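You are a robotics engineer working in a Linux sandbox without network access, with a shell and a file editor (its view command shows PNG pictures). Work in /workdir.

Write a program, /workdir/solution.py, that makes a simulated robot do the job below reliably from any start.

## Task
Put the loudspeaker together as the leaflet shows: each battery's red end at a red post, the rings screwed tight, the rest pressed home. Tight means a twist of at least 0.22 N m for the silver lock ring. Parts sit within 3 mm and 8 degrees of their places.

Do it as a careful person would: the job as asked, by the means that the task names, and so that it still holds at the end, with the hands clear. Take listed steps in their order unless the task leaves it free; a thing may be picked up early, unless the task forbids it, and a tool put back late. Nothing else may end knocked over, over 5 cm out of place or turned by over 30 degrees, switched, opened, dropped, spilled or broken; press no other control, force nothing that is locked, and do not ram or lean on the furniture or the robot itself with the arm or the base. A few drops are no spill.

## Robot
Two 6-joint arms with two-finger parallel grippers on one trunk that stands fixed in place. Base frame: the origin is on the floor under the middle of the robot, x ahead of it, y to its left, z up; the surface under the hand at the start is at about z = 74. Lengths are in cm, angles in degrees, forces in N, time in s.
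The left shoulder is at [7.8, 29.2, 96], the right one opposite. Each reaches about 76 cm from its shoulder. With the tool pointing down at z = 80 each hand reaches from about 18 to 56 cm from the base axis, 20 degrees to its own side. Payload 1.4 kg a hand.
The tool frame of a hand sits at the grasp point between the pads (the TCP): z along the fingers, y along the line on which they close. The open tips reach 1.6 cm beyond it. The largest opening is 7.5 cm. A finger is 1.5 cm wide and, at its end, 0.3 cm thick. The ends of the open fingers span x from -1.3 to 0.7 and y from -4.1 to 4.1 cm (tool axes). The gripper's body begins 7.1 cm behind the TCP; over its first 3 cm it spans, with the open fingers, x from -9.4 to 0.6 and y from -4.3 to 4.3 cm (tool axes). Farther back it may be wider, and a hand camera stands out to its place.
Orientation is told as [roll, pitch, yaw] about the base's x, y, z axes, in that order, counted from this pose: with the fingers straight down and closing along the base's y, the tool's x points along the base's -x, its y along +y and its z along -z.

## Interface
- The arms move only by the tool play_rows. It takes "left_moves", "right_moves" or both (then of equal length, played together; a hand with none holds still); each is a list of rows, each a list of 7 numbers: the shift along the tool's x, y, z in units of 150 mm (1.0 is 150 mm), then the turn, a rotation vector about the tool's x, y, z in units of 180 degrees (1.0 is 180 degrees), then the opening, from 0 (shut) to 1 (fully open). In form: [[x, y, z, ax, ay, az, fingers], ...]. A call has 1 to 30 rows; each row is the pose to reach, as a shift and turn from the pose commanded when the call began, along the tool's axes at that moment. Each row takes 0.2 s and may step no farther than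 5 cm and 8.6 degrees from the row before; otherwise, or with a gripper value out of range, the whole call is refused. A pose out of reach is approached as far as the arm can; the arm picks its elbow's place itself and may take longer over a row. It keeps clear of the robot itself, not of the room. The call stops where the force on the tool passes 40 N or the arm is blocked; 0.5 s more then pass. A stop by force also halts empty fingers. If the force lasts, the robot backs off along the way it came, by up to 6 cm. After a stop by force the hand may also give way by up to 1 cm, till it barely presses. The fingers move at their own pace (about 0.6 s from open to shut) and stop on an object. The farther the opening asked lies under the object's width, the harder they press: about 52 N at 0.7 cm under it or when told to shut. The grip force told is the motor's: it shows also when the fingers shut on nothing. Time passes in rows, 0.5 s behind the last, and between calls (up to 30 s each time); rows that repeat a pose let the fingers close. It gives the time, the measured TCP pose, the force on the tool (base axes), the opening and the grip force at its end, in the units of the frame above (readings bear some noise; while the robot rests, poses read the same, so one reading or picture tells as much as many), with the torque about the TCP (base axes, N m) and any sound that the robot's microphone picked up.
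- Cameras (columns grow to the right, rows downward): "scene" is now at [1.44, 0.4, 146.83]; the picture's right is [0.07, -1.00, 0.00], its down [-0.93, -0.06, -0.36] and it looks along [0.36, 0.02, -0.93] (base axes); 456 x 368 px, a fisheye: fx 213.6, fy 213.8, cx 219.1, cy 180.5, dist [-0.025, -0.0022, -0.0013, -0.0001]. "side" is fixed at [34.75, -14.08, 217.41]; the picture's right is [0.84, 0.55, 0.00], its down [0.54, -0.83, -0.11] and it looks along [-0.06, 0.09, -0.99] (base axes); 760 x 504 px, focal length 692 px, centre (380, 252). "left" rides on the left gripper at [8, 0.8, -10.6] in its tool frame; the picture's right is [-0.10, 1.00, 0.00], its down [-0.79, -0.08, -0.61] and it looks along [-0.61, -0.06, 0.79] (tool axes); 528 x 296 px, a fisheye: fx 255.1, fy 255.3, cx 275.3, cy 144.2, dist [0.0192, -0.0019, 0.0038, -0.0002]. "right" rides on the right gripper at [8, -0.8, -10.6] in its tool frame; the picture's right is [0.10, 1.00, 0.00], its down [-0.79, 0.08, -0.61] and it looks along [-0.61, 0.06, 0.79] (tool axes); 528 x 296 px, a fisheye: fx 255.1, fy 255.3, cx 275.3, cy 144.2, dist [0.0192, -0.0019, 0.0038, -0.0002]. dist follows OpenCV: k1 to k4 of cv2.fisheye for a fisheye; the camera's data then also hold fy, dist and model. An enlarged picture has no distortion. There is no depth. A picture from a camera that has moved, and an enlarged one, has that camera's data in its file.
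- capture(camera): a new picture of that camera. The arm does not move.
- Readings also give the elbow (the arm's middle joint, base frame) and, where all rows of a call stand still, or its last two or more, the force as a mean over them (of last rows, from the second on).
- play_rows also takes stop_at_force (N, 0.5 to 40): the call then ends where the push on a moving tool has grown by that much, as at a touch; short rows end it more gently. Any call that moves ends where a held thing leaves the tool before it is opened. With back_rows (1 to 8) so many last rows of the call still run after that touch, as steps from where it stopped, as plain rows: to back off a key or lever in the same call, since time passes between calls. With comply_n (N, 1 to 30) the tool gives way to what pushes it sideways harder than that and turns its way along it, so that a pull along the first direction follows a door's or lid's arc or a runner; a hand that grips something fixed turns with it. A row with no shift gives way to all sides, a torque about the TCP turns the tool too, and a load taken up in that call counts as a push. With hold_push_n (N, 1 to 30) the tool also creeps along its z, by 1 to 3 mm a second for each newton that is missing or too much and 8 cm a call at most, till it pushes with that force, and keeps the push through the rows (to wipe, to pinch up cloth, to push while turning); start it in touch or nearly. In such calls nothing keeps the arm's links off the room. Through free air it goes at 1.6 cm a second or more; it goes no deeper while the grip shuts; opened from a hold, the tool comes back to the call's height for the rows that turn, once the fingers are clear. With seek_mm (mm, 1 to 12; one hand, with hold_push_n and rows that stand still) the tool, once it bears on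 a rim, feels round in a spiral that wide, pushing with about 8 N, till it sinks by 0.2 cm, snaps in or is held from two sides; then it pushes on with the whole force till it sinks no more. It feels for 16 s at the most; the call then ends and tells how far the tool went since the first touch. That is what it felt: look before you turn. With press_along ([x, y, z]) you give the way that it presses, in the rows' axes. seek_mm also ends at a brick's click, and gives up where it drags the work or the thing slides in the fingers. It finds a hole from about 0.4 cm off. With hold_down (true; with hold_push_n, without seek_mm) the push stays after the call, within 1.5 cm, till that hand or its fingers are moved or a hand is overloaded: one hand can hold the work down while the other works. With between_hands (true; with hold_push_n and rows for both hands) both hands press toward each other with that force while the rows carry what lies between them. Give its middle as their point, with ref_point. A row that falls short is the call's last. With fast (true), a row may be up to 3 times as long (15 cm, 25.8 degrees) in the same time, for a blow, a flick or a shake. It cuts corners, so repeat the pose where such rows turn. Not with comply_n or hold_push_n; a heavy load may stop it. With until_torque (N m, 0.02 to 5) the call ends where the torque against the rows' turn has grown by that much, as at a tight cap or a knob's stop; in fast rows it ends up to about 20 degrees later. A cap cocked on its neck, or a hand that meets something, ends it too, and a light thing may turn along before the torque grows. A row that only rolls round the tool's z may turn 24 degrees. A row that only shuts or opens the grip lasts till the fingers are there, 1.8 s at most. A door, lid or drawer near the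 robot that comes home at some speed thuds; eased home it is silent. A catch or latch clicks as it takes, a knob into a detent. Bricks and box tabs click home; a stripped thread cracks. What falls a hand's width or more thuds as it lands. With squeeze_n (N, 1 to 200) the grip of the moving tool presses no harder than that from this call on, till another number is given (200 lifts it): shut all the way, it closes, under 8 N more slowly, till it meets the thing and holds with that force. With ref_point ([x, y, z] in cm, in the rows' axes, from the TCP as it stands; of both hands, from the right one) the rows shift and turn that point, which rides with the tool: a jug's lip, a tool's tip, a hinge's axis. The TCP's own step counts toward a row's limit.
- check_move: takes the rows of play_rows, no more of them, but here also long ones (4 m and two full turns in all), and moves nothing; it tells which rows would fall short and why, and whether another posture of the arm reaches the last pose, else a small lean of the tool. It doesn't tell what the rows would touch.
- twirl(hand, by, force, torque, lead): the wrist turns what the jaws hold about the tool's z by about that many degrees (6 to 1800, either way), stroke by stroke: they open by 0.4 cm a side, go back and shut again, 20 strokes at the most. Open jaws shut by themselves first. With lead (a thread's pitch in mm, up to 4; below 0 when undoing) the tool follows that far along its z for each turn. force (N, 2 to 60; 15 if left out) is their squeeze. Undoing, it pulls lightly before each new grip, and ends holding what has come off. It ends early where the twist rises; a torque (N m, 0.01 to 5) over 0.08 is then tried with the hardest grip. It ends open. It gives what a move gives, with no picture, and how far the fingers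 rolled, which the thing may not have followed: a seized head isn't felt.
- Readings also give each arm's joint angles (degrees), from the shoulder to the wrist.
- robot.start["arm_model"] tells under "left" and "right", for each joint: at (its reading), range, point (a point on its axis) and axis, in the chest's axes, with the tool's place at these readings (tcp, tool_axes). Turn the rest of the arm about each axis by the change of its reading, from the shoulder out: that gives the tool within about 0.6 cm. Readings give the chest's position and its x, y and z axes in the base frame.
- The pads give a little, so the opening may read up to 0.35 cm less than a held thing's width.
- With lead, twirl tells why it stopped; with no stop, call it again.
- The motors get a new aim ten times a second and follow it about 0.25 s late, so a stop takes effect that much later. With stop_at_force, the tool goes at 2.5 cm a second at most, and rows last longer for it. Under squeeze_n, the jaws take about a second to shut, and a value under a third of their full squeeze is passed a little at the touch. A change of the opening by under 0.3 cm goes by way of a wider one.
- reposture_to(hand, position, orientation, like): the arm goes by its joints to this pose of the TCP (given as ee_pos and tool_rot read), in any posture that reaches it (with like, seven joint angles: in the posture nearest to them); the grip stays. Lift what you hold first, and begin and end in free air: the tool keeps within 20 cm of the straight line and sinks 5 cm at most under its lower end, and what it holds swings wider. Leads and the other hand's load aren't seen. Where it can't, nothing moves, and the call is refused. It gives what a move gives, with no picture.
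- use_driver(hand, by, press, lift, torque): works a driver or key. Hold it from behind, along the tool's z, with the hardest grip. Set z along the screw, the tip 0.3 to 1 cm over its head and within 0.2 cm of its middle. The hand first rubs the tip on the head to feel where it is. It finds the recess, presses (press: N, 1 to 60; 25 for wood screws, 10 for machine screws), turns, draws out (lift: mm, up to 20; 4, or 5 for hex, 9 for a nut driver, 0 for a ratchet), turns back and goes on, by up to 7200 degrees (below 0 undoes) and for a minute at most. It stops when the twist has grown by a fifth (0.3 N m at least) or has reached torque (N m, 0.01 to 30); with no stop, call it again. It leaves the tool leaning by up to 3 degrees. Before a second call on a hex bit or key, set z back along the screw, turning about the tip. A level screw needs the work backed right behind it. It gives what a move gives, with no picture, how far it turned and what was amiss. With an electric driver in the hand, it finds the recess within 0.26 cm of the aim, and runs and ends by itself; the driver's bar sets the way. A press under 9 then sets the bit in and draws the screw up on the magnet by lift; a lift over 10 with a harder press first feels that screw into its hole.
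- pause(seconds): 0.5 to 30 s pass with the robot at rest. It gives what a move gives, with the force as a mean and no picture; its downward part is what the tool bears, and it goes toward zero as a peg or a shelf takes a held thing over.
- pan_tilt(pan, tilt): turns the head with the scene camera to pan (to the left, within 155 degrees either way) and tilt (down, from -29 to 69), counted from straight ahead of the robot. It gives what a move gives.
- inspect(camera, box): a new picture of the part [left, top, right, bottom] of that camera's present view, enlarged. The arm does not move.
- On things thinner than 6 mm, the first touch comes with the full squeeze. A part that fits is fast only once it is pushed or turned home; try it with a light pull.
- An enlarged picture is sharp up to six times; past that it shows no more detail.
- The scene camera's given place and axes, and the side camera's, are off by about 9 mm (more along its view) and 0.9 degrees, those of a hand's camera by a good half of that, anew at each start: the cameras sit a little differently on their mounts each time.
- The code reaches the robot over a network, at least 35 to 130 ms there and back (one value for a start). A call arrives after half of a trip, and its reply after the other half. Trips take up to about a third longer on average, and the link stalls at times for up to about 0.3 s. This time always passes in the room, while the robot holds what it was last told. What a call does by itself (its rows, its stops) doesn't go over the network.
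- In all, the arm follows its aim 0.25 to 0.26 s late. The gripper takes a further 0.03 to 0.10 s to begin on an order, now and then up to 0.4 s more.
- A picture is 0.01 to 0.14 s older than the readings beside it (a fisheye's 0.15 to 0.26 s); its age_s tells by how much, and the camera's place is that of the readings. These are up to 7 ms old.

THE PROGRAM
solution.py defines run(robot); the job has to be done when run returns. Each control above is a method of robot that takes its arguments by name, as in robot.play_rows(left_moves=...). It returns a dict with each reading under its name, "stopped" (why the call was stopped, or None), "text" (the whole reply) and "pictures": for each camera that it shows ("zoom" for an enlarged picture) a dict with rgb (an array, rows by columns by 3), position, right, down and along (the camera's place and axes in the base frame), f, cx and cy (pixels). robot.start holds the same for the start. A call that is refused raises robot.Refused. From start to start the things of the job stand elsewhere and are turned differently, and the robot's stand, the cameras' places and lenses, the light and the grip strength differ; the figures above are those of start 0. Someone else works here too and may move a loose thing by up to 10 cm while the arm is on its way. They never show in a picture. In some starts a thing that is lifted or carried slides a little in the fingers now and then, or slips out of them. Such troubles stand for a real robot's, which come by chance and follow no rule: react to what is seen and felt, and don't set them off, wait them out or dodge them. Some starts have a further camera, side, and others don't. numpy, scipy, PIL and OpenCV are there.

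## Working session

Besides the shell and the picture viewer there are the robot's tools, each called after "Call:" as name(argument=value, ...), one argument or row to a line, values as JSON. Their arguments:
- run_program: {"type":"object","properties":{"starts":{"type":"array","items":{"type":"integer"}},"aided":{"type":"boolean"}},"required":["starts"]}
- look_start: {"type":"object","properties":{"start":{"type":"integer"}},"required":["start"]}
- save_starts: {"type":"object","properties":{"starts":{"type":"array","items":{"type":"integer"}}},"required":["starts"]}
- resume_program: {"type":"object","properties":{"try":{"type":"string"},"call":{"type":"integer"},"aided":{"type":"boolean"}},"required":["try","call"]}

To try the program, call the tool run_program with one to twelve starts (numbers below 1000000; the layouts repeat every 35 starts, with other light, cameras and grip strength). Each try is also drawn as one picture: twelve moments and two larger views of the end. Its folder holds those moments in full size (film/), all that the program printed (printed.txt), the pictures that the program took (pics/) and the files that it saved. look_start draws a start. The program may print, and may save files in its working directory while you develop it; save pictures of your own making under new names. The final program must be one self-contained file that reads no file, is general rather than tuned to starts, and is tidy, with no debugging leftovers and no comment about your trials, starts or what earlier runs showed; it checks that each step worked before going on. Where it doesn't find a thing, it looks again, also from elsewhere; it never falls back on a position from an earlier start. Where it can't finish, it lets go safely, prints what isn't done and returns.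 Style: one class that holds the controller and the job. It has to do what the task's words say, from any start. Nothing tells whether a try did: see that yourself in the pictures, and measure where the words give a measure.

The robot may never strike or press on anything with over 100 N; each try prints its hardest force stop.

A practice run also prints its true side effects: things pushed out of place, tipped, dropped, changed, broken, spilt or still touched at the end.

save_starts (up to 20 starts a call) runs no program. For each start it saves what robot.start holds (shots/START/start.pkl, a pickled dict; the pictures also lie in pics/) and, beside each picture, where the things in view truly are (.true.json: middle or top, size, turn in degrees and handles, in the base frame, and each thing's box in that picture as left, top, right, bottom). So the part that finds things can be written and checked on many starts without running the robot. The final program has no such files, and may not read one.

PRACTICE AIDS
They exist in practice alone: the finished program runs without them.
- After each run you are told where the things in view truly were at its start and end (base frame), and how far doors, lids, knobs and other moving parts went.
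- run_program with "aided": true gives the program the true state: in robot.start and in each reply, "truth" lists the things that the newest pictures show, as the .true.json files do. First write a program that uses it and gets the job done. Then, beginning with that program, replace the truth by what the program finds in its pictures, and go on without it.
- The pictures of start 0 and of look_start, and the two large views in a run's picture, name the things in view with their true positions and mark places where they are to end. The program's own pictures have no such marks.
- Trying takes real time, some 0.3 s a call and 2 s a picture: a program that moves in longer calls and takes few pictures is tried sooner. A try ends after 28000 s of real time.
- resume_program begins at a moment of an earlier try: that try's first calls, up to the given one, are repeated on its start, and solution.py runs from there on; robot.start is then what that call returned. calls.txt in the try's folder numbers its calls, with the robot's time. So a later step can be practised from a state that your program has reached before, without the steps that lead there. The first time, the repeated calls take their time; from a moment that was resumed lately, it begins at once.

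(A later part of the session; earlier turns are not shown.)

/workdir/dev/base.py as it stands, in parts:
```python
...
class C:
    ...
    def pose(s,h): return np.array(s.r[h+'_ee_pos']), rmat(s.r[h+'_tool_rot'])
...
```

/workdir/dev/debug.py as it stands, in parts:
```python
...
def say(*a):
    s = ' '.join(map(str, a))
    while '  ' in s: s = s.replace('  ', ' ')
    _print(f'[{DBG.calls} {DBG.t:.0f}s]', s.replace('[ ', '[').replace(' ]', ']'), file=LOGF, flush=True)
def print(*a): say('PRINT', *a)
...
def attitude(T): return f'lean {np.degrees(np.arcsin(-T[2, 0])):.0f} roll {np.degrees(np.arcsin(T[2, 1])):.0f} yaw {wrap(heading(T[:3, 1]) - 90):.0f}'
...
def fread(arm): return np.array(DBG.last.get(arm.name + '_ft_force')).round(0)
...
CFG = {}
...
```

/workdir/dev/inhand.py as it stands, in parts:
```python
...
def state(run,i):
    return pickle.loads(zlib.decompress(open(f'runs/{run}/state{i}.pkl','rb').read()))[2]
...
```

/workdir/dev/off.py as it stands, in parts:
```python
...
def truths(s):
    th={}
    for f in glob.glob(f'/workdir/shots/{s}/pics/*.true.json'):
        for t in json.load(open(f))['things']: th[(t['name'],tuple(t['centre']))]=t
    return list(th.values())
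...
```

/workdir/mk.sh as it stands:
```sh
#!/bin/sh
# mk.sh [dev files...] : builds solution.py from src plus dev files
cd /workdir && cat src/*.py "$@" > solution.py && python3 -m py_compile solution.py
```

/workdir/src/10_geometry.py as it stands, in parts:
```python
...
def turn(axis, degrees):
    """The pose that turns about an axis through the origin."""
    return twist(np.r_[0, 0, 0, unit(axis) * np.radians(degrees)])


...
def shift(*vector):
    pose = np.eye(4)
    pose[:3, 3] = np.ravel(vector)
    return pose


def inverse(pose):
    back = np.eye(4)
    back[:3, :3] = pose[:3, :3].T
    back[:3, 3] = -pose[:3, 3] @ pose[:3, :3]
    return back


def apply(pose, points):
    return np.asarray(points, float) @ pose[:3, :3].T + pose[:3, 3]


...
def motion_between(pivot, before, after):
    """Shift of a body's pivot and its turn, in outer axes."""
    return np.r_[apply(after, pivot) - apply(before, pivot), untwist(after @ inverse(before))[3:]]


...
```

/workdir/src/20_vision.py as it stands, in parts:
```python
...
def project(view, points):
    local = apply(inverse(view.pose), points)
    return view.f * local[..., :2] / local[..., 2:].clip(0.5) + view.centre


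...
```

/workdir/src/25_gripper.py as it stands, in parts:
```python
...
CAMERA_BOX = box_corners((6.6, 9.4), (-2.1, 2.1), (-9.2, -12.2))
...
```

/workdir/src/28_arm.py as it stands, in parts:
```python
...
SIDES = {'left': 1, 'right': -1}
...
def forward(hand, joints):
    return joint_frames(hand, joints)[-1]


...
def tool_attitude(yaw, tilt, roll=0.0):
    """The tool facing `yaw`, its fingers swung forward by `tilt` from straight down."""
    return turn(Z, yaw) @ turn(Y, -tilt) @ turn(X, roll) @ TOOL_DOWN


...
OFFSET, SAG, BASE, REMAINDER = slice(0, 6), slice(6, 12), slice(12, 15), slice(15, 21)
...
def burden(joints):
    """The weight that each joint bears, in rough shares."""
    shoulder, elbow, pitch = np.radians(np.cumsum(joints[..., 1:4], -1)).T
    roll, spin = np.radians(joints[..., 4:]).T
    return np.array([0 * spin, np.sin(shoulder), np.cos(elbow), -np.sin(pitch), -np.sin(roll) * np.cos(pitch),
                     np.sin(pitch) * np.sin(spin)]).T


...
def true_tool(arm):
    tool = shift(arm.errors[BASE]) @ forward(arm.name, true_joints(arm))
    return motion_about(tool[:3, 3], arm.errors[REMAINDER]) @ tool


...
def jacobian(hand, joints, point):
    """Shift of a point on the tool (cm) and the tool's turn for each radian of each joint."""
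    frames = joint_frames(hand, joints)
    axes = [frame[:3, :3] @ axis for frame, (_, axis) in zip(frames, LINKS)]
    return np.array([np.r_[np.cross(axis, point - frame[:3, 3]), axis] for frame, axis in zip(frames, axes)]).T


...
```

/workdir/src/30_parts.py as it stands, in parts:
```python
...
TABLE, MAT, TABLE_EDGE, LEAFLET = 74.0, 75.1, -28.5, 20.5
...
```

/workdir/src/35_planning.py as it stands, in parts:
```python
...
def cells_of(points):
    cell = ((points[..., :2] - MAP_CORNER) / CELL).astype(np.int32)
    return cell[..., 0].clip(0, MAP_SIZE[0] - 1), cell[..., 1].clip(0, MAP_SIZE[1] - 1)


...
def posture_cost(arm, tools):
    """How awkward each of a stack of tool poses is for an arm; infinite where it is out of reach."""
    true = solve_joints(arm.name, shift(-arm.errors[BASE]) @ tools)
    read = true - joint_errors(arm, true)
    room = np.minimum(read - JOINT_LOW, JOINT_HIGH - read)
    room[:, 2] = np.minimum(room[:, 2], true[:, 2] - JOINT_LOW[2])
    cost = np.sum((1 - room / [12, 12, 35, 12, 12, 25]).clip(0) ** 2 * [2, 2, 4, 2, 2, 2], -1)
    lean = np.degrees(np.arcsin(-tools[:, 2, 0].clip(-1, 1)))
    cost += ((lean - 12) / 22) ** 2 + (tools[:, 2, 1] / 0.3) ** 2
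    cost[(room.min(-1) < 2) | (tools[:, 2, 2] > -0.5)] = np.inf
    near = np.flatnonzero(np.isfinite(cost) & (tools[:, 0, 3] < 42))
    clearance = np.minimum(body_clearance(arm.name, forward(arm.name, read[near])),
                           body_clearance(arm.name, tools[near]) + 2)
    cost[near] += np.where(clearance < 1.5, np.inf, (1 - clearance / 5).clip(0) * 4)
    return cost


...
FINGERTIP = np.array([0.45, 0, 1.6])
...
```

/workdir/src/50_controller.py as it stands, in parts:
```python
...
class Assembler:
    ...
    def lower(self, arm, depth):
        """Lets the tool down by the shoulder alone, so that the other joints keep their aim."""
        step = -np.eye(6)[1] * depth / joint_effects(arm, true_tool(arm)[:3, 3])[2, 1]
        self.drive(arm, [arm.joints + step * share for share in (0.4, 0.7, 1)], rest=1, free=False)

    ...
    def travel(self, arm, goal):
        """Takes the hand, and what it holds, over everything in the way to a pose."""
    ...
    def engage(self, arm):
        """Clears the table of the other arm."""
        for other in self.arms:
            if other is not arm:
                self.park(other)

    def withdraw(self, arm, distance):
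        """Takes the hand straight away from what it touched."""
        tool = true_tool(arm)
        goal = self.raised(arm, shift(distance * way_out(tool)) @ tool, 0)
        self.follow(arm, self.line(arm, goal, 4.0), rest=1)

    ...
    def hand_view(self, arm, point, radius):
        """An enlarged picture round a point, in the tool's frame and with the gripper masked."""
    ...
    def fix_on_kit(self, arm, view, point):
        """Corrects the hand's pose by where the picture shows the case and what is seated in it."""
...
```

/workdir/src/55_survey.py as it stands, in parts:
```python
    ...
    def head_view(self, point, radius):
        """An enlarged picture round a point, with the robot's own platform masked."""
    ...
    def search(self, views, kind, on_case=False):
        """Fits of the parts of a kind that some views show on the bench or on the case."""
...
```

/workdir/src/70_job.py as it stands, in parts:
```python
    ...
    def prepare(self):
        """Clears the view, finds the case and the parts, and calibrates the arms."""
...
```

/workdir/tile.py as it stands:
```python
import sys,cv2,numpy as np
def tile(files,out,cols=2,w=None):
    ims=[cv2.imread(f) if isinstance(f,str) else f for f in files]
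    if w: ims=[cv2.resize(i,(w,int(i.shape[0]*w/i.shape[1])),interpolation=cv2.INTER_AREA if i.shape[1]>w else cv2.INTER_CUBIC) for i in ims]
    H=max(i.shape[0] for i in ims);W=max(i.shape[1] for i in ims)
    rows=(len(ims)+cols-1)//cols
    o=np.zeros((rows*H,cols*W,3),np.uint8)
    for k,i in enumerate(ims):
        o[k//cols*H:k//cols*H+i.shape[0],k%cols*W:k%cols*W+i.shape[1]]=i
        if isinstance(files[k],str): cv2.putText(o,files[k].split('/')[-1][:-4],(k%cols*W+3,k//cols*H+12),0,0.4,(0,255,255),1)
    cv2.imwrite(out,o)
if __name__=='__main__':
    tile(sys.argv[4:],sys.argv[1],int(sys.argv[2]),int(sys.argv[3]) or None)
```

```bash
cd /workdir && export OMP_NUM_THREADS=1 OPENBLAS_NUM_THREADS=1 && cat > dev/e1.py <<'E'
exec(open('dev/inhand.py').read())
np.set_printoptions(precision=1)
for s in 0,1,3,5,8,11,13,14:
    for i in 9,:
        st=state(f'017_start{s}',i); c=st['case'].pose
        W=shift(round((c[0,3]-2.2)/5)*5+2.2,round((c[1,3]-.2)/5)*5+.2,MAT)@inverse(c)
        for a in st['arms']:
            if not a.parked:
                R=forward(a.name,a.joints); T=W@true_tool(a); m=motion_between((0,0,0),R,T)
                print(s,a.name[0],'frame',(c[:2,3]-(W@c)[:2,3]),'dp',m[:3],'rot',np.degrees(m[3:]),'base',a.errors[BASE],'off',a.errors[OFFSET],'sag',a.errors[SAG][1:4],'J3',a.joints[2].round())
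E
python3 dev/e1.py; python3 - <<'E'
import cv2
im=cv2.imread('/workdir/runs/017_start3/film/'+sorted(__import__('os').listdir('/workdir/runs/017_start3/film'))[6]); print(im.shape); cv2.imwrite('/workdir/v.png',im)
E
```

```text
0 l frame [-0.3  0.3] dp [-0.   0.1 -0.2] rot [ 1.8 -0.3 -2.5] base [ 0.1 -0.   0.1] off [-0.6 -0.9  0.9 -0.6  2.  -2.2] sag [0.5 0.3 0.7] J3 -21.0
1 l frame [ 0.1 -0.5] dp [-0.1  0.5 -0.7] rot [ 2.9  1.9 -1.8] base [ 1.2 -0.1  0.3] off [-0.9  0.6 -0.5  2.5  1.1 -2.1] sag [0.3 0.2 0.1] J3 -35.0
3 l frame [-0.4 -1.6] dp [-1.1 -0.8  1.2] rot [-2.2 -3.8  1.8] base [-2.9 -0.4 -0.1] off [-1.2  0.6 -2.6 -2.8  1.2  2.3] sag [ 0.3  0.  -0.2] J3 -34.0
5 l frame [-0.5 -0. ] dp [ 0.2  1.  -0.8] rot [2.6 3.9 0.7] base [ 1.  -0.4 -0.1] off [ 0.8  0.3  0.2  3.9 -0.1  0.4] sag [0.1 0.4 0.7] J3 -33.0
8 l frame [-0.2  0.1] dp [-0.5  0.1 -0. ] rot [-1.1  0.7  5. ] base [-0.1  0.6  0.2] off [-0.6 -0.4 -0.1 -0.6  1.   5.2] sag [0.2 0.7 0.7] J3 -36.0
11 l frame [0.4 1.8] dp [-0.1  0.  -0.2] rot [ 2.  -0.9 -2.1] base [0.4 1.5 0.2] off [-0.4 -0.2  0.2 -0.7  1.4 -2.4] sag [0.1 0.5 0.7] J3 -42.0
13 l frame [ 2.1 -1. ] dp [-0.1  0.1 -0.8] rot [ 1.7  3.3 -0.7] base [ 3.1 -0.9  0.1] off [-0.3  1.1 -1.1  3.   0.5 -1.1] sag [-0.3  0.5  0.2] J3 -33.0
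14 l frame [ 1.7 -2. ] dp [-0.1  0.6 -0.8] rot [ 1.7  2.7 -0.4] base [ 3.2 -0.9  0. ] off [-1.2  0.4 -0.5  2.9 -0.1  0. ] sag [0.2 0.2 0.1] J3 -35.0
(400, 640, 3)
```

```bash
cd /workdir && cut -c1-220 dev/ba3.py
```

```text
exec(open('dev/off.py').read())
import re
from scipy.spatial import cKDTree
def views(kind,runs,limit=14):
    out=[]
    for run in runs:
        calls=[int(l.split()[0]) for l in open(f'runs/{run}/calls.txt') if 'inspect' in l]; files=sorted(glob.glob(f'runs/{run}/pics/*_zoom.json'),key=lambda f:int(f.split('/')[-1].split('_')[0]))
        F=dict(zip(calls,files)); n=0
        for l in open(f'runs/{run}/log.txt'):
            if 'fix_on_thing' in l and f' {kind} ' in l and int(l.split()[0][1:]) in F and n<limit:
                f=F[int(l.split()[0][1:])]; p=json.load(open(f)); p['rgb']=cv2.imread(f[:-4]+'png')[...,::-1]; out.append(view_of(p)); n+=1
    return out
def init(kind,v):
    s=shape_of(kind); ray=sight_lines(v,np.array(v.image.shape[1::-1])/2); eye=v.pose[:3,3]; c=eye+ray*(76-eye[2])/ray[2]
    poses=[shift(c+ray*d)@p for p in resting_poses(kind,8) for d in (-2,0,2) if kind!='bumper' or p[2,2]>.5]
    st=likely_poses(v,kind,poses,2.5,[],3)
    return max((best_fit(v,part_edges(kind,p,[]),[p],covariance(2,8),.3,s.middle,p) for p in st),key=lambda f:f.support)
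MODELS={
 'battery':(dict(r=.9,r2=.901,z0=.1,zb=4.85,z1=6.3,rc=.767,zc=6.33,rn=.34,zn=6.5,zl=.03,rl=.767),['zl','zn'],
   lambda d:[rod(METAL,d['rl'],d['zl'],.15),rod(PURPLE,d['r'],d['z0'],d['zb']),rod(RED,d['r2'],d['zb'],d['z1']),rod(METAL,d['rc'],6.2,d['zc']),rod(METAL,d['rn'],6.3,d['zn'])]),
 'woofer':(dict(R=2.35,H=2.6,b=.07,z2=1.97,r2=2.1,z1=1.65,r1=1.33,z0=.8,r0=1.25,ri=1.97,zi=2.41,ry=1.59,rd=.5,zd=2.45),['R','H'],
   lambda d:[lathe(METAL,[(d['r0']-.08,0),(d['r0'],.08),(d['r0'],d['z0'])]),lathe(DARK,[(d['r1'],d['z0']),(d['r2'],d['z1']),(d['r2'],d['z2']),(d['R'],d['z2']+.001),(d['R'],d['H']-d['b']),(d['R']-d['b'],d['H'])]),rod(AIR,
 'bumper':(dict(L=5.8,W=1.6,H=3.2,c=.42,sl=3.8,sw=.56),['L'],lambda d:[block(ORANGE,(d['L'],d['W']),0,d['H'],corner=d['c']),block(AIR,(d['sl'],d['sw']),0,2.6)]),
}
def ba(k,items,reaches=(.08,.05,.03,.03,.02,.02)):
    D,fixed,solids=MODELS[k]; names=[n for n in D if n not in fixed]
    def pts(d,S):
        a,b=[np.concatenate(x) for x in list(zip(*map(outline,solids(d))))[:2]]
        return a[S.edge]*(1-S.share)+b[S.edge]*S.share
    for reach in reaches:
        S=build_shape(solids(D),.08); p0=pts(D,S); tree=cKDTree(S.points)
        dP=np.stack([(pts({**D,n:D[n]+1e-5},S)-p0)/1e-5 for n in names],-1)
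        H=np.eye(len(names))*200; g=np.zeros(len(names)); sup=[]; dist=[]
        for it in items:
            v,pose=it; E=edge_source([(S,np.eye(4))]); r=fit_pose(v,E,pose,covariance(3,10),max(reach,.04),S.middle); it[1]=r.pose; sup.append(r.support)
            v=seen_from(v,inverse(r.pose)@v.pose); eye=v.pose[:3,3]; dist.append(length(eye-S.middle))
            e=E(eye); keep,px,n,ln=project_edges(v,e); rc=max(1,reach*v.f/length(eye))
            o,c=nearest_edges(contrast_image(v,.8),px,n,e[3][keep],rc)
            loc=apply(inverse(v.pose),e[0][keep]); pull=(np.c_[n,-np.sum(n*loc[:,:2],1)/loc[:,2]]*v.f/loc[:,2:])@v.pose[:3,:3].T
            Jp=np.c_[pull,np.cross(e[0][keep],pull)]; J=np.einsum('nk,nkd->nd',pull,dP[tree.query(e[0][keep])[1]])
            W=np.sqrt(ln*c**2/(c**2+.04**2)/(1+(o/rc)**2))[:,None]
            U,s,_=np.linalg.svd(Jp*W,full_matrices=False); Q=U[:,s>s[0]*1e-3]; J=J*W; J-=Q@(Q.T@J); H+=J.T@J; g+=J.T@(o*W[:,0])
        if reach==reaches[0]: d0=np.array(dist); print(np.array(sup))
        for n,x in zip(names,np.linalg.solve(H,g)): D[n]=round(max(.01,D[n]+float(np.clip(x,-.1,.1))),3)
    print(k,np.array(sup),D,'\n dist change',np.array(dist)-d0); S=build_shape(solids(D),.08)
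    return [draw(look_at(v,apply(p,S.middle),S.radius,S.radius/200),[(edge_source([(S,np.eye(4))]),p)],1.0) for v,p in items]
k=sys.argv[1]; V=views(k,['016_start7','016_start10','016_start15'],6); fits=[init(k,v) for v in V]
ims=ba(k,[[v,f.pose] for v,f in zip(V,fits) if f.support>.6]); tile(ims[::2][:8],f'/tmp/ba_{k}.png',4,400)
```

```bash
cd /workdir && export OMP_NUM_THREADS=1 OPENBLAS_NUM_THREADS=1 && cat > dev/e2.py <<'E'
exec(open('dev/inhand.py').read())
import os
from scipy.optimize import minimize
np.set_printoptions(precision=2)
D={}
for s in 0,1,3,5,7,8,9,11,12,13,14,16:
    for i in range(1,16):
        if not os.path.exists(f'runs/017_start{s}/state{i}.pkl'): continue
        st=state(f'017_start{s}',i); c=st['case'].pose
        W=shift(round((c[0,3]-2.2)/5)*5+2.2,round((c[1,3]-.2)/5)*5+.2,MAT)@inverse(c)
        for a in st['arms']:
            if not a.parked:
                R=forward(a.name,a.joints); m=motion_between((0,0,0),R,W@true_tool(a)); J=np.radians(jacobian(a.name,a.joints,R[:3,3]))
                rot=np.vstack([np.zeros((3,3)),R[:3,:3]])*np.pi/180; sh=np.vstack([R[:3,:3],np.zeros((3,3))])
                D.setdefault((s,a.name),[]).append((m,np.hstack([J,J*burden(a.joints),np.eye(6,3),rot,sh,np.vstack([np.zeros((3,3)),np.eye(3)])*np.pi/180])))
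groups=[[0],[1],[2],[3],[4],[5],[7],[8],[9],[10],[11],[12,13],[14],[15],[16],[17],[18,19,20],[21,22,23]]
names='o1 o2 o3 o4 o5 o6 s2 s3 s4 s5 s6 bxy bz rx ry rz tshift wrot np nr'.split()
def nll(x):
    sd=np.zeros(24)
    for g,v in zip(groups,x): sd[g]=v
    t=0
    for rows in D.values():
        y=np.concatenate([r[0] for r in rows]); A=np.vstack([r[1] for r in rows])
        C=(A*sd**2)@A.T+np.diag(np.tile([x[-2]**2]*3+[np.radians(x[-1])**2]*3,len(rows)))+1e-9*np.eye(len(y))
        t+=y@np.linalg.solve(C,y)/2+np.linalg.slogdet(C)[1]/2
    return t
x0=np.array([1.5,1.5,2,3,3,3,.5,.5,1,1,.5,.3,.2,1,1,1,.2,.3,.16,.45])
for label,mask in ('old',[13,14,15,16,17]),('all',[]):
    m=np.ones(len(x0)); m[mask]=0
    r=minimize(lambda x:nll(x*m),x0,method='L-BFGS-B'); print(label,round(r.fun,1),dict(zip(names,np.abs(r.x*m).round(2).tolist())))
E
python3 dev/e2.py
```

```text
old -2832.1 {'o1': 0.33, 'o2': 0.0, 'o3': 0.0, 'o4': 2.66, 'o5': 1.02, 'o6': 2.74, 's2': 0.52, 's3': 0.48, 's4': 0.82, 's5': 0.42, 's6': 0.0, 'bxy': 0.94, 'bz': 0.0, 'rx': 0.0, 'ry': 0.0, 'rz': 0.0, 'tshift': 0.0, 'wrot': 0.0, 'np': 0.08, 'nr': 0.23}
all -2838.5 {'o1': 0.33, 'o2': 0.0, 'o3': 0.0, 'o4': 2.67, 'o5': 1.03, 'o6': 2.73, 's2': 0.53, 's3': 0.44, 's4': 0.83, 's5': 0.4, 's6': 0.0, 'bxy': 0.93, 'bz': 0.0, 'rx': 0.08, 'ry': 0.15, 'rz': 0.0, 'tshift': 0.03, 'wrot': 0.04, 'np': 0.08, 'nr': 0.22}
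```

```bash
cd /workdir && python3 - <<'E'
import cv2,glob
from tile import tile
ims=[]
for f in ['runs/017_start3/film/06*','runs/017_start14/film/07*','runs/017_start13/film/08*','runs/017_start1/film/08*']:
    ims.append(cv2.imread(glob.glob(f)[0]))
tile(ims,'v.png',2,640)
E
```

```text
(no output)
```

View /workdir/v.png

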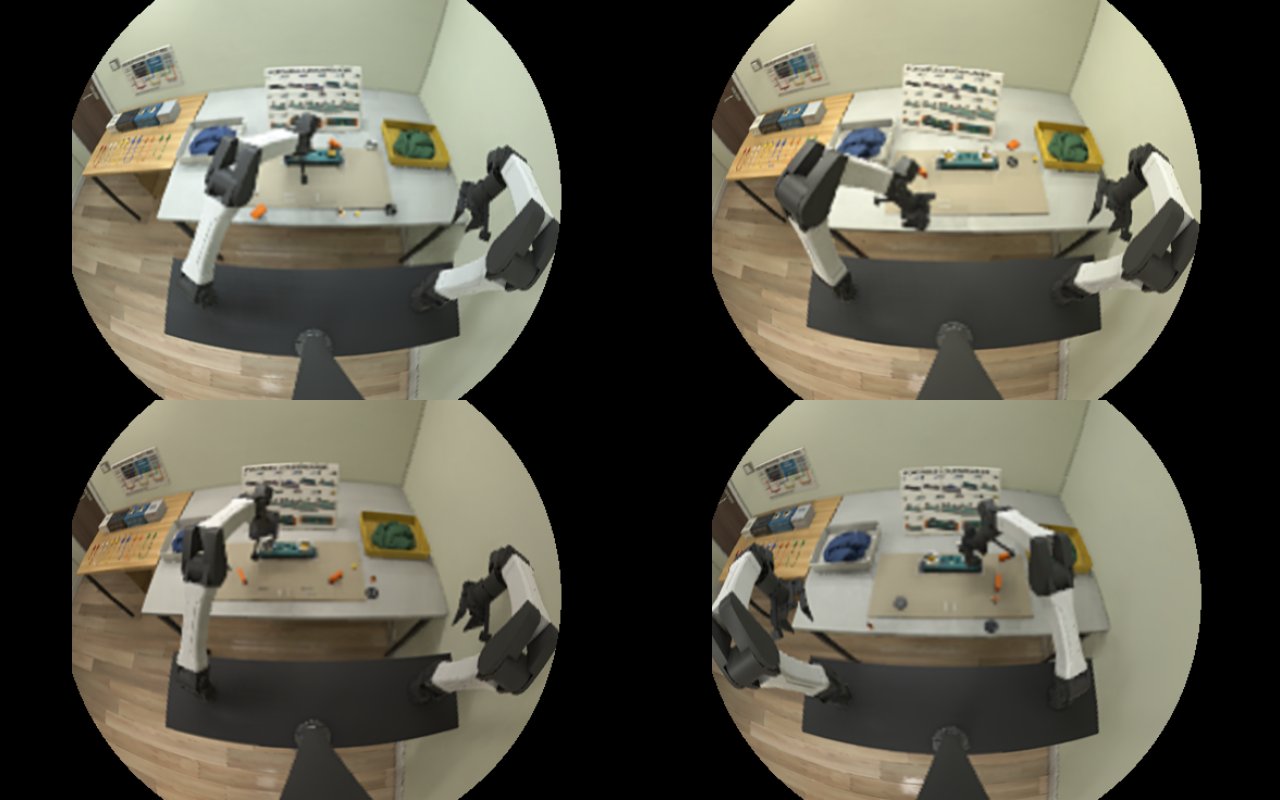

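```bash
cd /workdir && cat > dev/cfg.py <<'E'
def main(job):
    job.prepare()
    for arm in job.arms:
        job.engage(arm); side = SIDES[arm.name]
        job.travel(arm, shift(36, 12 * side, 105) @ turn(X, -55 * side) @ tool_attitude(0, 0))
        v = job.head_view((true_tool(arm) @ arm.mount)[:3, 3], 5)
        from itertools import product
        im = (255 * (v.image[..., ::-1].clip(0, 255) / 255) ** .5).astype(np.uint8).copy()
        for p in project(v, apply(true_tool(arm), CAMERA_BOX)): cv2.circle(im, tuple(map(int, p)), 2, (0, 0, 255), -1)
        cv2.imwrite(f'cam{arm.name}.png', im)
        spots = np.array([shift(x, y * side, MAT + 4.5) @ tool_attitude(0, 60) for x in range(48, 64, 2) for y in range(14, 28, 2)])
        cam = apply(spots[0], CAMERA_BOX.mean(0)) - spots[0][:3, 3]
        ok = [s for s in spots if abs(job.maps[-1][cells_of(s[:3, 3] + cam)] - MAT - 2.4) < .1 and job.maps[-2][cells_of(s[:3, 3])] < MAT + 2 and np.isfinite(posture_cost(arm, np.array([s @ turn(Y, 1) , s]))).any()]
        if not ok: say('no spot'); continue
        job.travel(arm, ok[0]); p = job.case.pose[:3, 3]
        job.fix_on_kit(arm, job.hand_view(arm, p, 13), p)
        for k in range(13):
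            job.lower(arm, .35); T = true_tool(arm)
            say('LOW', arm.name, f'tcp {T[2, 3] - MAT:.2f} tip {apply(T, FINGERTIP)[2] - MAT:.2f} nominal {apply(T, CAMERA_BOX.mean(0))[2] - MAT:.2f} mount {(T @ arm.mount)[2, 3] - MAT:.2f} {attitude(T)}', fread(arm))
        job.withdraw(arm, 4)
CFG.update(limit=900, main=main)
E
sed -i 's/(tools\[:, 2, 2\] > -0.5)\] = np.inf/(tools[:, 2, 2] > -0.45)] = np.inf/' src/35_planning.py && ./mk.sh dev/debug.py dev/cfg.py
```

```text
(no output)
```

Call:
run_program(
  starts=[0,9],
  aided=true,
)

```text
start 0: the program ran to its end; ended at 164 s after 70 calls; force stops 0; side effects: sp cell2 on the floor; picture: runs/018_start0/film.png
truly, at the start (base frame, cm): blue circuit board middle [29.4, 5.2, 77.9], turned -90.0 degrees; woofer middle [26.1, 33.0, 76.4], turned 120.0 degrees; woofer middle [40.7, -12.3, 76.4], turned -90.0 degrees; purple battery middle [24.1, 20.5, 75.6], turned 24.0 degrees; purple battery middle [23.7, -6.2, 75.6], turned -32.0 degrees; teal baffle middle [37.7, 5.2, 76.1], turned -90.0 degrees; silver lock ring middle [38.0, 39.1, 74.9], turned 52.0 degrees; round grille middle [26.9, 24.9, 75.6], turned -71.0 degrees; copper tweeter middle [50.8, 28.6, 76.0], turned -28.0 degrees; orange bumper middle [44.2, 25.5, 76.7], turned 35.0 degrees; silver lock ring middle [50.0, -13.8, 76.0], turned -109.0 degrees; round grille middle [32.7, -30.7, 74.5], turned -115.0 degrees; copper tweeter middle [24.7, -25.2, 75.0], turned 134.0 degrees; orange bumper middle [32.5, -20.9, 76.7], turned 120.0 degrees; white bass tube middle [56.2, 30.1, 75.1], turned 127.0 degrees; yellow knob middle [34.5, -9.7, 75.8], turned 74.0 degrees
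truly, at the end (base frame, cm): blue circuit board middle [29.4, 5.2, 77.9], turned -90.0 degrees; woofer middle [26.1, 33.0, 76.4], turned 120.0 degrees; woofer middle [40.7, -12.3, 76.4], turned -90.0 degrees; purple battery middle [24.1, 20.5, 75.6], turned 24.0 degrees; purple battery middle [18.1, -23.7, 0.9], turned -58.0 degrees; teal baffle middle [37.7, 5.2, 76.1], turned -90.0 degrees; silver lock ring middle [38.0, 39.1, 74.9], turned 52.0 degrees; round grille middle [26.9, 24.9, 75.6], turned -71.0 degrees; copper tweeter middle [50.8, 28.6, 76.0], turned -28.0 degrees; orange bumper middle [44.2, 25.5, 76.7], turned 35.0 degrees; silver lock ring middle [50.0, -13.8, 76.0], turned -109.0 degrees; round grille middle [32.7, -30.7, 74.5], turned -115.0 degrees; copper tweeter middle [24.7, -25.2, 75.0], turned 134.0 degrees; orange bumper middle [32.5, -20.9, 76.7], turned 120.0 degrees; white bass tube middle [56.2, 30.1, 75.1], turned 127.0 degrees; yellow knob middle [34.5, -9.7, 75.8], turned 74.0 degrees

start 9: the program ran to its end; ended at 164 s after 70 calls; force stops 0; side effects: none; picture: runs/018_start9/film.png
truly, at the start (base frame, cm): blue circuit board middle [34.4, 5.2, 77.9], turned -90.0 degrees; woofer middle [27.8, 11.1, 75.3], turned -85.0 degrees; woofer middle [42.4, -7.5, 76.4], turned -6.0 degrees; purple battery middle [34.4, 13.7, 76.0], turned -90.0 degrees; purple battery middle [33.7, -9.6, 76.0], turned -56.0 degrees; teal baffle middle [44.6, 8.0, 76.1], turned 92.0 degrees; silver lock ring middle [36.4, 31.7, 76.0], turned -74.0 degrees; round grille middle [40.4, 23.2, 75.6], turned 119.0 degrees; copper tweeter middle [57.7, 27.9, 76.0], turned 84.0 degrees; orange bumper middle [44.1,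 38.4, 75.6], turned 158.0 degrees; silver lock ring middle [46.8, -30.6, 74.9], turned -179.0 degrees; round grille middle [33.4, -23.1, 75.6], turned 57.0 degrees; copper tweeter middle [51.8, -20.3, 76.0], turned 117.0 degrees; orange bumper middle [61.0, -14.9, 76.3], turned -50.0 degrees; white bass tube middle [62.4, 15.4, 75.1], turned 96.0 degrees; yellow knob middle [61.8, 0.8, 74.7], turned 117.0 degrees
truly, at the end (base frame, cm): blue circuit board middle [34.4, 5.2, 77.9], turned -90.0 degrees; woofer middle [27.8, 11.1, 75.3], turned -85.0 degrees; woofer middle [42.4, -7.5, 76.4], turned -6.0 degrees; purple battery middle [34.4, 13.7, 76.0], turned -90.0 degrees; purple battery middle [33.7, -9.6, 76.0], turned -56.0 degrees; teal baffle middle [44.6, 8.0, 76.1], turned 92.0 degrees; silver lock ring middle [36.4, 31.7, 76.0], turned -74.0 degrees; round grille middle [40.4, 23.2, 75.6], turned 119.0 degrees; copper tweeter middle [57.7, 27.9, 76.0], turned 84.0 degrees; orange bumper middle [44.1, 38.4, 75.6], turned 158.0 degrees; silver lock ring middle [46.8, -30.6, 74.9], turned -179.0 degrees; round grille middle [33.4, -23.1, 75.6], turned 57.0 degrees; copper tweeter middle [51.8, -20.3, 76.0], turned 117.0 degrees; orange bumper middle [61.1, -14.9, 76.3], turned -50.0 degrees; white bass tube middle [62.4, 15.4, 75.1], turned 96.0 degrees; yellow knob middle [61.8, 0.8, 74.7], turned 117.0 degrees
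```

```bash
cd /workdir && for s in 0 9; do grep -h "LOW\|!!\|spot\|CRASH\|calibrate_mount" runs/018_start$s/log.txt | cut -c1-125 | awk '!/LOW/ || (n++%13)>=4 && (n%2==1)'; done; python3 tile.py v.png 4 380 runs/018_start0/cam*.png runs/018_start9/cam*.png
```

```text
[13 46s] calibrate_mount #2 sup 0.98 m 0.95/3 left [8.5 0.73 -10.74]
[22 69s] calibrate_mount #6 sup 0.96 m 0.93/3 right [7.95 -1.57 -9.71]
[39 109s] LOW left tcp 2.65 tip 1.41 nominal 1.69 mount 1.30 lean 57 roll 1 yaw -0 [-1. 2. 5.]
[41 112s] LOW left tcp 2.61 tip 1.37 nominal 1.56 mount 1.17 lean 58 roll 1 yaw 0 [-2. -0. 5.]
[42 114s]  !! heard: thud
[43 115s] LOW left tcp 2.57 tip 1.34 nominal 1.40 mount 1.00 lean 58 roll 1 yaw 0 [-2. 1. 6.]
[45 118s] LOW left tcp 2.55 tip 1.33 nominal 1.28 mount 0.88 lean 59 roll 1 yaw 0 [-2. -0. 6.]
[47 120s] LOW left tcp 2.53 tip 1.31 nominal 1.19 mount 0.78 lean 59 roll 1 yaw 0 [-2. -0. 6.]
[62 153s] LOW right tcp 3.10 tip 1.88 nominal 1.83 mount 1.36 lean 59 roll -0 yaw 1 [-2. -0. 4.]
[64 155s] LOW right tcp 2.30 tip 1.06 nominal 1.28 mount 0.80 lean 58 roll -0 yaw 1 [0. 1. 4.]
[66 158s] LOW right tcp 2.18 tip 0.94 nominal 1.19 mount 0.71 lean 57 roll -0 yaw 1 [-2. 0. 10.]
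[68 161s] LOW right tcp 2.19 tip 0.95 nominal 1.18 mount 0.71 lean 58 roll -0 yaw 1 [-1. 0. 12.]
[13 43s] calibrate_mount #2 sup 0.99 m 0.96/3 left [7.26 0.77 -10.29]
[22 69s] calibrate_mount #6 sup 0.98 m 0.97/3 right [7.9 -1.2 -10.18]
[39 109s] LOW left tcp 1.89 tip 0.63 nominal 1.20 mount 1.60 lean 56 roll 1 yaw 0 [-1. 0. 3.]
[41 112s] LOW left tcp 1.63 tip 0.36 nominal 1.02 mount 1.42 lean 56 roll 1 yaw 0 [-4. 2. 9.]
[43 115s] LOW left tcp 1.63 tip 0.36 nominal 1.01 mount 1.41 lean 56 roll 1 yaw -0 [-2. 2. 8.]
[45 118s] LOW left tcp 1.62 tip 0.35 nominal 1.02 mount 1.42 lean 56 roll 1 yaw 0 [-3. 2. 8.]
[47 121s] LOW left tcp 1.62 tip 0.35 nominal 1.02 mount 1.42 lean 56 roll 1 yaw 0 [-3. 1. 9.]
[62 152s] LOW right tcp 1.61 tip 0.35 nominal 0.85 mount 0.67 lean 56 roll -1 yaw 0 [-4. -1. 7.]
[64 155s] LOW right tcp 1.61 tip 0.35 nominal 0.85 mount 0.67 lean 56 roll -1 yaw 0 [-1. -1. 8.]
[66 158s] LOW right tcp 1.60 tip 0.34 nominal 0.85 mount 0.66 lean 56 roll -1 yaw 0 [-2. -2. 9.]
[68 161s] LOW right tcp 1.59 tip 0.33 nominal 0.84 mount 0.66 lean 56 roll -1 yaw 0 [-1. -0. 9.]
```

View /workdir/v.png

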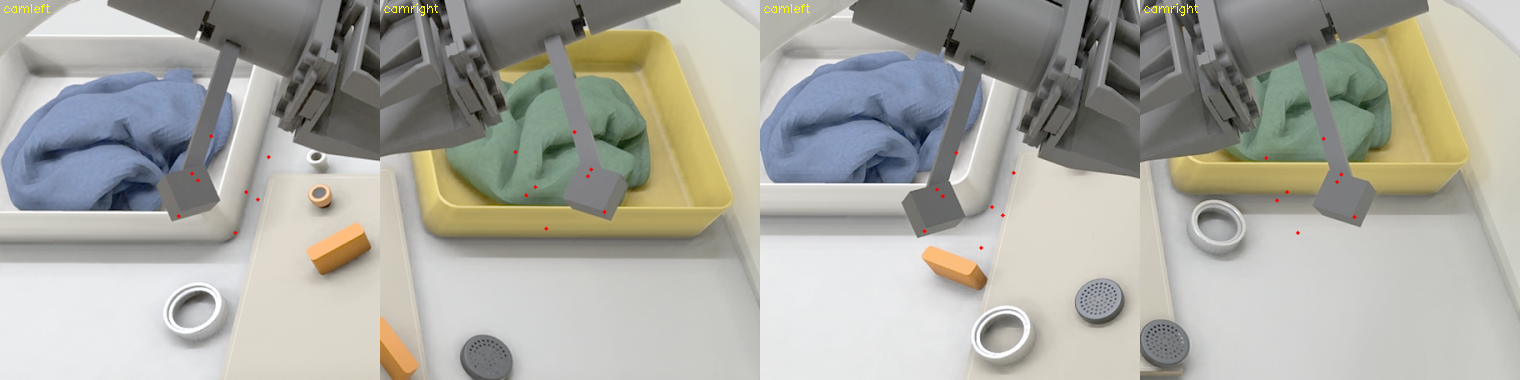

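```bash
cd /workdir && grep -h "LOW left" runs/018_start0/log.txt | head -5 | cut -c1-110;  grep -h "LOW left" runs/018_start9/log.txt | head -5 | cut -c1-110; grep -E "^(3[0-5]) " runs/018_start0/joints.txt | cut -c1-200 | head -3; python3 - <<'E'
import json,glob
exec(open('dev/off.py').read())
for s in range(20):
    T=truths(s); b=[t['centre'] for t in T if 'board' in t['name']][0]
    print(s,[(round(t['centre'][0]-b[0]-17.8,1),round(t['centre'][1]-b[1],1),t['centre'][2],t['yaw']) for t in T if 'battery' in t['name'] and abs(t['centre'][0]-b[0])>.5],end='; ')
E
```

```text
[35 104s] LOW left tcp 3.84 tip 2.62 nominal 2.57 mount 2.16 lean 59 roll 1 yaw -0 [-0. 1. 4.]
[36 105s] LOW left tcp 3.42 tip 2.20 nominal 2.28 mount 1.88 lean 58 roll 1 yaw 0 [-2. 2. 4.]
[37 107s] LOW left tcp 2.96 tip 1.72 nominal 1.96 mount 1.56 lean 58 roll 1 yaw 0 [-0. 0. 4.]
[38 108s] LOW left tcp 2.69 tip 1.44 nominal 1.76 mount 1.38 lean 57 roll 1 yaw 0 [-2. 0. 4.]
[39 109s] LOW left tcp 2.65 tip 1.41 nominal 1.69 mount 1.30 lean 57 roll 1 yaw -0 [-1. 2. 5.]
[35 103s] LOW left tcp 3.91 tip 2.70 nominal 2.56 mount 2.99 lean 59 roll 0 yaw 0 [-1. -0. 4.]
[36 105s] LOW left tcp 3.42 tip 2.19 nominal 2.23 mount 2.65 lean 58 roll 1 yaw 0 [-2. 0. 2.]
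[37 106s] LOW left tcp 2.91 tip 1.67 nominal 1.88 mount 2.30 lean 58 roll 1 yaw 0 [-1. 0. 4.]
[38 108s] LOW left tcp 2.32 tip 1.07 nominal 1.49 mount 1.90 lean 57 roll 1 yaw 0 [-0. -2. 4.]
[39 109s] LOW left tcp 1.89 tip 0.63 nominal 1.20 mount 1.60 lean 56 roll 1 yaw 0 [-1. 0. 3.]
30 l drive 17 from [ 34.03  -2.77  20.09 -17.05  -2.17  -1.31] first [-3.41  1.97 -2.4  -1.02 -4.73  1.73] aim [-40.93  18.33 -22.21  -6.76 -55.33  16.45] got [-41.15  17.45 -20.98  -6.73 -54.03  16.2
33 l drive 31 from [ -7.12  14.69  -0.88 -23.78 -56.2   14.9 ] first [-0.65  1.49  2.68 -4.93  3.19 -0.62] aim [ -10.87   17.38   50.96 -115.97   70.31   -3.6 ] got [ -10.87   16.62   50.4  -114.81   
35 l drive 4 from [ -17.99   31.3    49.51 -138.6    13.7    11.6 ] first [ 0.07  1.21 -0.01 -0.17 -0.07  0.06] aim [ 0.07  1.51 -0.01 -0.17 -0.07  0.06] got [ 0.03  0.38  0.05 -0.02 -0.09 -0.  ] F [-
0 [(-23.1, 15.3, 75.6, 24.0), (-23.5, -11.4, 75.6, -32.0)]; 1 [(-23.7, -8.5, 75.5, 19.0)]; 2 [(-21.3, -5.5, 76.0, 176.0)]; 3 [(-18.4, -15.3, 76.0, -56.0)]; 4 [(-26.0, 16.8, 74.9, 90.0)]; 5 [(-20.1, 13.5, 76.0, 12.0)]; 6 [(-23.4, 9.2, 75.6, 37.0), (-20.2, -13.9, 76.0, 78.0)]; 7 []; 8 [(-23.4, -9.4, 75.5, 147.0)]; 9 [(-18.5, -14.8, 76.0, -56.0)]; 10 [(-22.6, 7.7, 75.7, 11.0), (-24.8, -8.5, 74.9, 46.0)]; 11 [(-8.9, 15.1, 76.0, -95.0)]; 12 [(-24.0, 7.4, 74.9, -76.0), (-25.4, -8.6, 74.9, -143.0)]; 13 [(-19.3, 13.1, 76.0, -59.0), (-23.4, -11.1, 75.6, -6.0)]; 14 [(-25.9, 4.1, 74.9, -85.0), (-17.2, -14.8, 76.0, 140.0)]; 15 [(-24.4, 13.0, 74.9, -47.0)]; 16 [(-24.1, 16.0, 75.5, -29.0), (-24.1, -6.0, 75.5, -169.0)]; 17 [(-23.5, 16.1, 75.6, -160.0), (-22.7, -7.2, 75.7, 170.0)]; 18 [(-22.2, 12.6, 75.8, -2.0), (-23.2, -7.4, 75.6, -1.0)]; 19 [(-19.5, 18.7, 76.0, -51.0)]; 
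```

```bash
cd /workdir && python3 - <<'E'
import cv2,glob
from tile import tile
fs=sorted(glob.glob('runs/018_start0/film/*'))[:12]
ims=[]
for f in fs:
    im=cv2.resize(cv2.imread(f)[150:290,230:410],None,fx=1.4,fy=1.4,interpolation=cv2.INTER_CUBIC); cv2.putText(im,f.split('/')[-1][:-4],(3,14),0,.5,(0,0,255)); ims.append(im)
tile(ims,'v.png',6)
E
grep -h "choose" runs/017_start0/log.txt | head -3 | cut -c1-100; grep -c thud runs/01[5-7]*/log.txt | grep -v ":0"
```

```text
[29 89s] choose left cost 15.1 w 1.8 final from [-23.1 15.3 0.5] tilt 76 pick lean -4 roll 1 yaw 25 
[90 174s] choose right cost 15.3 w 1.8 final from [-23.5 -11.3 0.5] tilt 78 pick lean 22 roll 19 yaw
[107 213s] choose right cost 20.2 w 1.8 final from [-25.8 -14.8 -0.1] tilt 91 pick lean 31 roll 10 y
```

View /workdir/v.png

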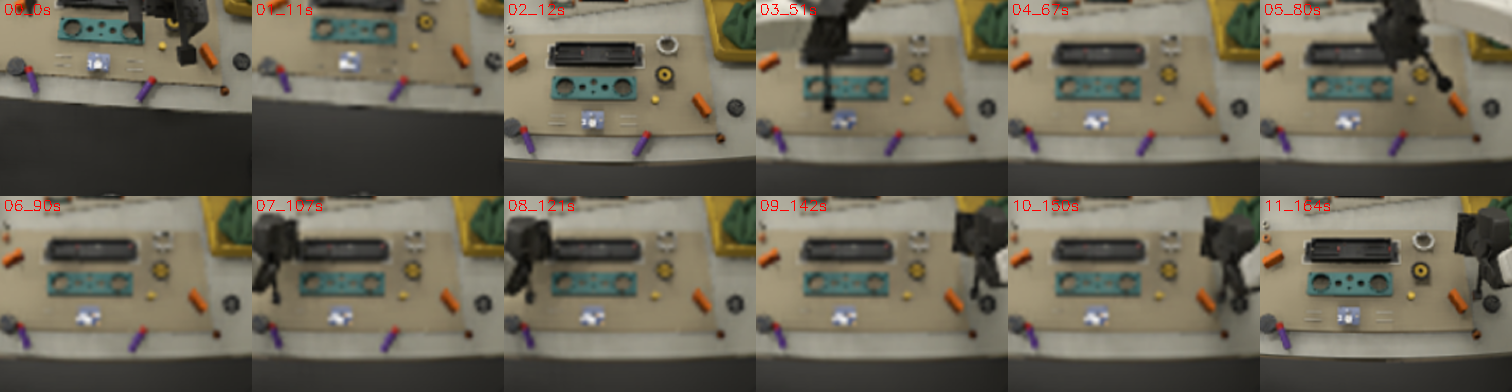

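```bash
cd /workdir
cat > dev/phase.py <<'E'
import glob,re,sys,collections
R=collections.defaultdict(collections.Counter)
for f in glob.glob(f'runs/{sys.argv[1]}_*/log.txt'):
    seq=[]; mode='ins'; snap=False; kind=None
    for l in open(f):
        w=l.split()
        if len(w)<3: continue
        if 'STEP' in l: kind=w[5]
        if w[2]=='pick': mode='ins'
        if w[2]=='press_plan': mode='prs'
        if 'heard: snap' in l: snap=True
        if w[2]=='bear' and w[3]!='X': seq.append((w[3],'SWAY' in l,float(l.split(' h ')[1].split()[0]))); continue
        if seq and w[2] not in('!!','bear'):
            drops=[(a[2]-b[2],b) for a,b in zip(seq,seq[1:]) if a[2]-b[2]>.15]
            hi=max((int(b[0][:-1]) for d,b in drops),default=0); sw=any(b[1] for d,b in drops)
            R[kind,mode][(f'snap@{seq[-1][0]}{"s"*(sw or seq[-1][1])}' if snap else f'no(h{seq[-1][2]:.1f})')]+=1; seq=[]; snap=False
for k in sorted(R): print(*k,' '.join(f'{a}:{n}' for a,n in sorted(R[k].items())))
E
python3 dev/phase.py 017;  grep -h turn_ring runs/017_*/log.txt | awk '$5==13.0 && $7>0.17{print $7}' | sort -n | awk '{a[NR]=$1} END{print NR, a[int(NR/4)], a[int(NR/2)], a[int(NR*.9)], a[NR]}'
```

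```text
104 0.21 0.25 0.36 0.50Traceback (most recent call last):
  File "/workdir/dev/phase.py", line 17, in <module>
    for k in sorted(R): print(*k,' '.join(f'{a}:{n}' for a,n in sorted(R[k].items())))
             ~~~~~~^^^
TypeError: '<' not supported between instances of 'NoneType' and 'str'
```

```bash
cd /workdir && sed -i "s/kind=None/kind='-'/" dev/phase.py && python3 dev/phase.py 017
```

```text
- ins no(h-0.1):2 no(h-0.2):2 no(h-0.3):3 no(h0.2):1
baffle ins no(h0.1):1 no(h0.5):1 no(h2.2):2 no(h2.3):1 snap@0N:2 snap@2N:3 snap@2Ns:2 snap@4N:2 snap@4Ns:2
baffle prs snap@2N:1
battery ins no(h-0.0):1 no(h0.1):1 no(h0.5):3 no(h0.7):10 no(h0.8):3 no(h0.9):3 no(h1.1):1 no(h1.2):4 no(h1.3):3 no(h1.4):4 no(h1.5):4 no(h1.6):4 no(h1.7):4 no(h1.9):2 no(h2.0):1 no(h2.1):1 no(h2.2):1
battery prs no(h1.6):1 snap@14N:1 snap@2N:2 snap@4N:4 snap@7N:17
board ins no(h-0.0):1 no(h-0.1):7 no(h-0.2):1 no(h-0.3):1 no(h0.0):2 no(h0.6):4 no(h0.7):2
bumper ins no(h-0.0):3 no(h-0.1):3 no(h0.0):1 no(h0.2):1 no(h0.4):2 no(h1.4):2 no(h1.5):1 no(h2.2):3 no(h2.3):21 no(h2.4):25 no(h2.5):1 no(h2.7):1 no(h3.1):4 no(h3.2):4 snap@2N:7 snap@4N:1
bumper prs snap@0N:1
grille ins no(h-0.0):6 no(h-0.1):2 no(h0.1):11 no(h0.2):14 no(h0.3):16 no(h0.4):6 no(h0.5):5 no(h0.6):1 no(h0.8):1 snap@0N:9 snap@2N:4 snap@4N:1 snap@7N:1
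grille prs snap@0N:2 snap@14N:1 snap@2N:1
knob ins snap@0N:4 snap@2N:3
ring ins no(h0.0):1 no(h0.1):5 no(h0.2):12 no(h0.3):6
tube ins no(h-0.1):1 no(h0.3):1 no(h0.4):1 no(h0.6):1 no(h1.4):1 snap@0N:1 snap@2N:3
tube prs snap@0N:1 snap@2N:1
tweeter ins no(h-0.1):1 no(h0.0):1 no(h0.4):3 no(h0.5):2 no(h0.6):1 no(h0.9):1 snap@10N:2 snap@2Ns:1 snap@4N:3 snap@7N:7
tweeter prs no(h0.3):2 no(h0.5):1 no(h0.6):3 snap@10N:2 snap@14N:1 snap@4N:1 snap@7N:2
woofer ins no(h-0.0):3 no(h-0.1):1 no(h-0.2):1 no(h0.0):3 no(h0.1):9 no(h0.2):6 no(h0.3):3
```

```bash
cd /workdir && cat > dev/after.py <<'E'
import glob,re,sys
for f in sorted(glob.glob(f'runs/{sys.argv[1]}_*/log.txt')):
    kind=None; last=None; out=[]; snap=False
    for l in open(f):
        w=l.split()
        if len(w)<3: continue
        if 'STEP' in l: kind=w[5]
        if 'heard: snap' in l: snap=True
        if w[2]=='bear' and w[3]!='X': last=l.split(' h ')[1].split()[0]
        m=re.search(r' T \[(.*?)\] tilt (\d+)',l)
        if last and m and w[2] in('observe','measure_seated'):
            if kind==sys.argv[2] and not snap: out.append(f'{last}:'+','.join(x.replace('0.','.') for x in m[1].split())+'/'+m[2])
            last=None; snap=False
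    if out: print(f[14:-8],' '.join(out[:9]))
E
python3 dev/after.py 017 grille; python3 dev/after.py 017 bumper
```

```text
1 0.28:.1,-.,.27/0 0.41:.3,-.,.27/4 0.80:.1,-.,.27/1 0.31:.1,-.,.27/0 0.47:.3,.3,.37/1 0.52:1.2,.5,1.37/2 -0.04:-.,-.1,1.47/1 0.19:.1,.1,.17/0
11 0.16:.1,-.,.27/0 0.39:.1,-.1,.27/0 0.30:.2,-.1,.27/2 0.45:.6,-.4,.37/2 0.44:.4,-.1,.37/2 0.24:.1,-.1,.27/1 -0.01:-.1,.3,1.47/1 0.14:.1,-.,.27/0 0.26:.1,-.1,.27/0
13 -0.05:.1,-.2,.27/3
14 -0.00:.1,.,.17/0 0.07:.,-.,.17/0 0.21:.2,-.1,.17/3 0.55:.6,-.1,.87/1 0.13:.1,-.1,.17/0 0.12:.1,-.1,.17/0 0.30:.3,-.2,.57/5 -0.01:-.8,-.6,.87/2
16 0.25:.,-.,.37/9 0.15:.,-.,.37/9 0.30:.1,.3,.27/12 0.33:-.1,-.,.37/9 0.09:.2,.3,.27/11 0.28:.,.1,.37/9 0.05:.,-.3,1.67/1
3 -0.04:-.1,-.,1.57/1
8 0.25:.1,.,.27/1 0.44:.1,-.1,.27/0 0.36:.4,-.1,.37/2 0.30:.1,-.1,.27/1 0.32:.5,.,.27/3 0.26:.1,-.1,.27/0 0.19:-.3,.,1.77/1 0.14:.1,-.1,.27/0 0.30:.1,-.1,.27/0
0 2.37:-.1,-.18,2.5/1
11 2.33:.3,.18,2.5/0 2.35:.1,-.18,2.5/0 2.33:-.3,-.28,2.5/1 2.31:-.2,-.08,2.5/1 2.31:-.2,-.08,2.5/0 1.40:.,.12,1.4/0
13 2.25:-.2,.08,2.5/0 2.24:.,-.02,1.7/0 2.24:-.2,.02,2.5/1 1.42:.,.02,1.5/1
16 0.01:.2,.28,4.5/0 2.41:-.1,.08,2.5/0 -0.09:-.1,-.18,4.4/180 2.42:.,.02,2.5/178 2.32:-.1,.02,2.5/179 2.34:.1,-.08,2.5/179 2.34:-.1,.02,2.5/178 2.32:.,.02,2.5/178 2.29:.,-.18,2.5/178
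5 2.30:-.2,.08,2.5/0 0.16:-.1,.12,4.3/174 2.40:.,-.08,2.5/179 2.42:.,.02,2.5/179 2.39:.3,-.18,2.5/180 2.35:-.2,-.08,2.5/179 2.40:-.2,.12,2.5/179 2.32:.1,-.18,2.5/180 -0.11:.1,-.48,4.7/180
8 3.17:-.2,-.42,3.1/12 3.16:-.2,-.42,3.1/12 3.14:.1,-.52,3.1/12 3.10:-.2,-.52,3.1/12 3.13:-.5,-.42,3.1/12 3.16:-.1,-.52,3.2/12 0.44:.2,.58,4.6/0 2.40:.1,.08,2.5/1 2.46:-.2,.02,2.5/1
9 1.54:.,.02,1.6/0
```

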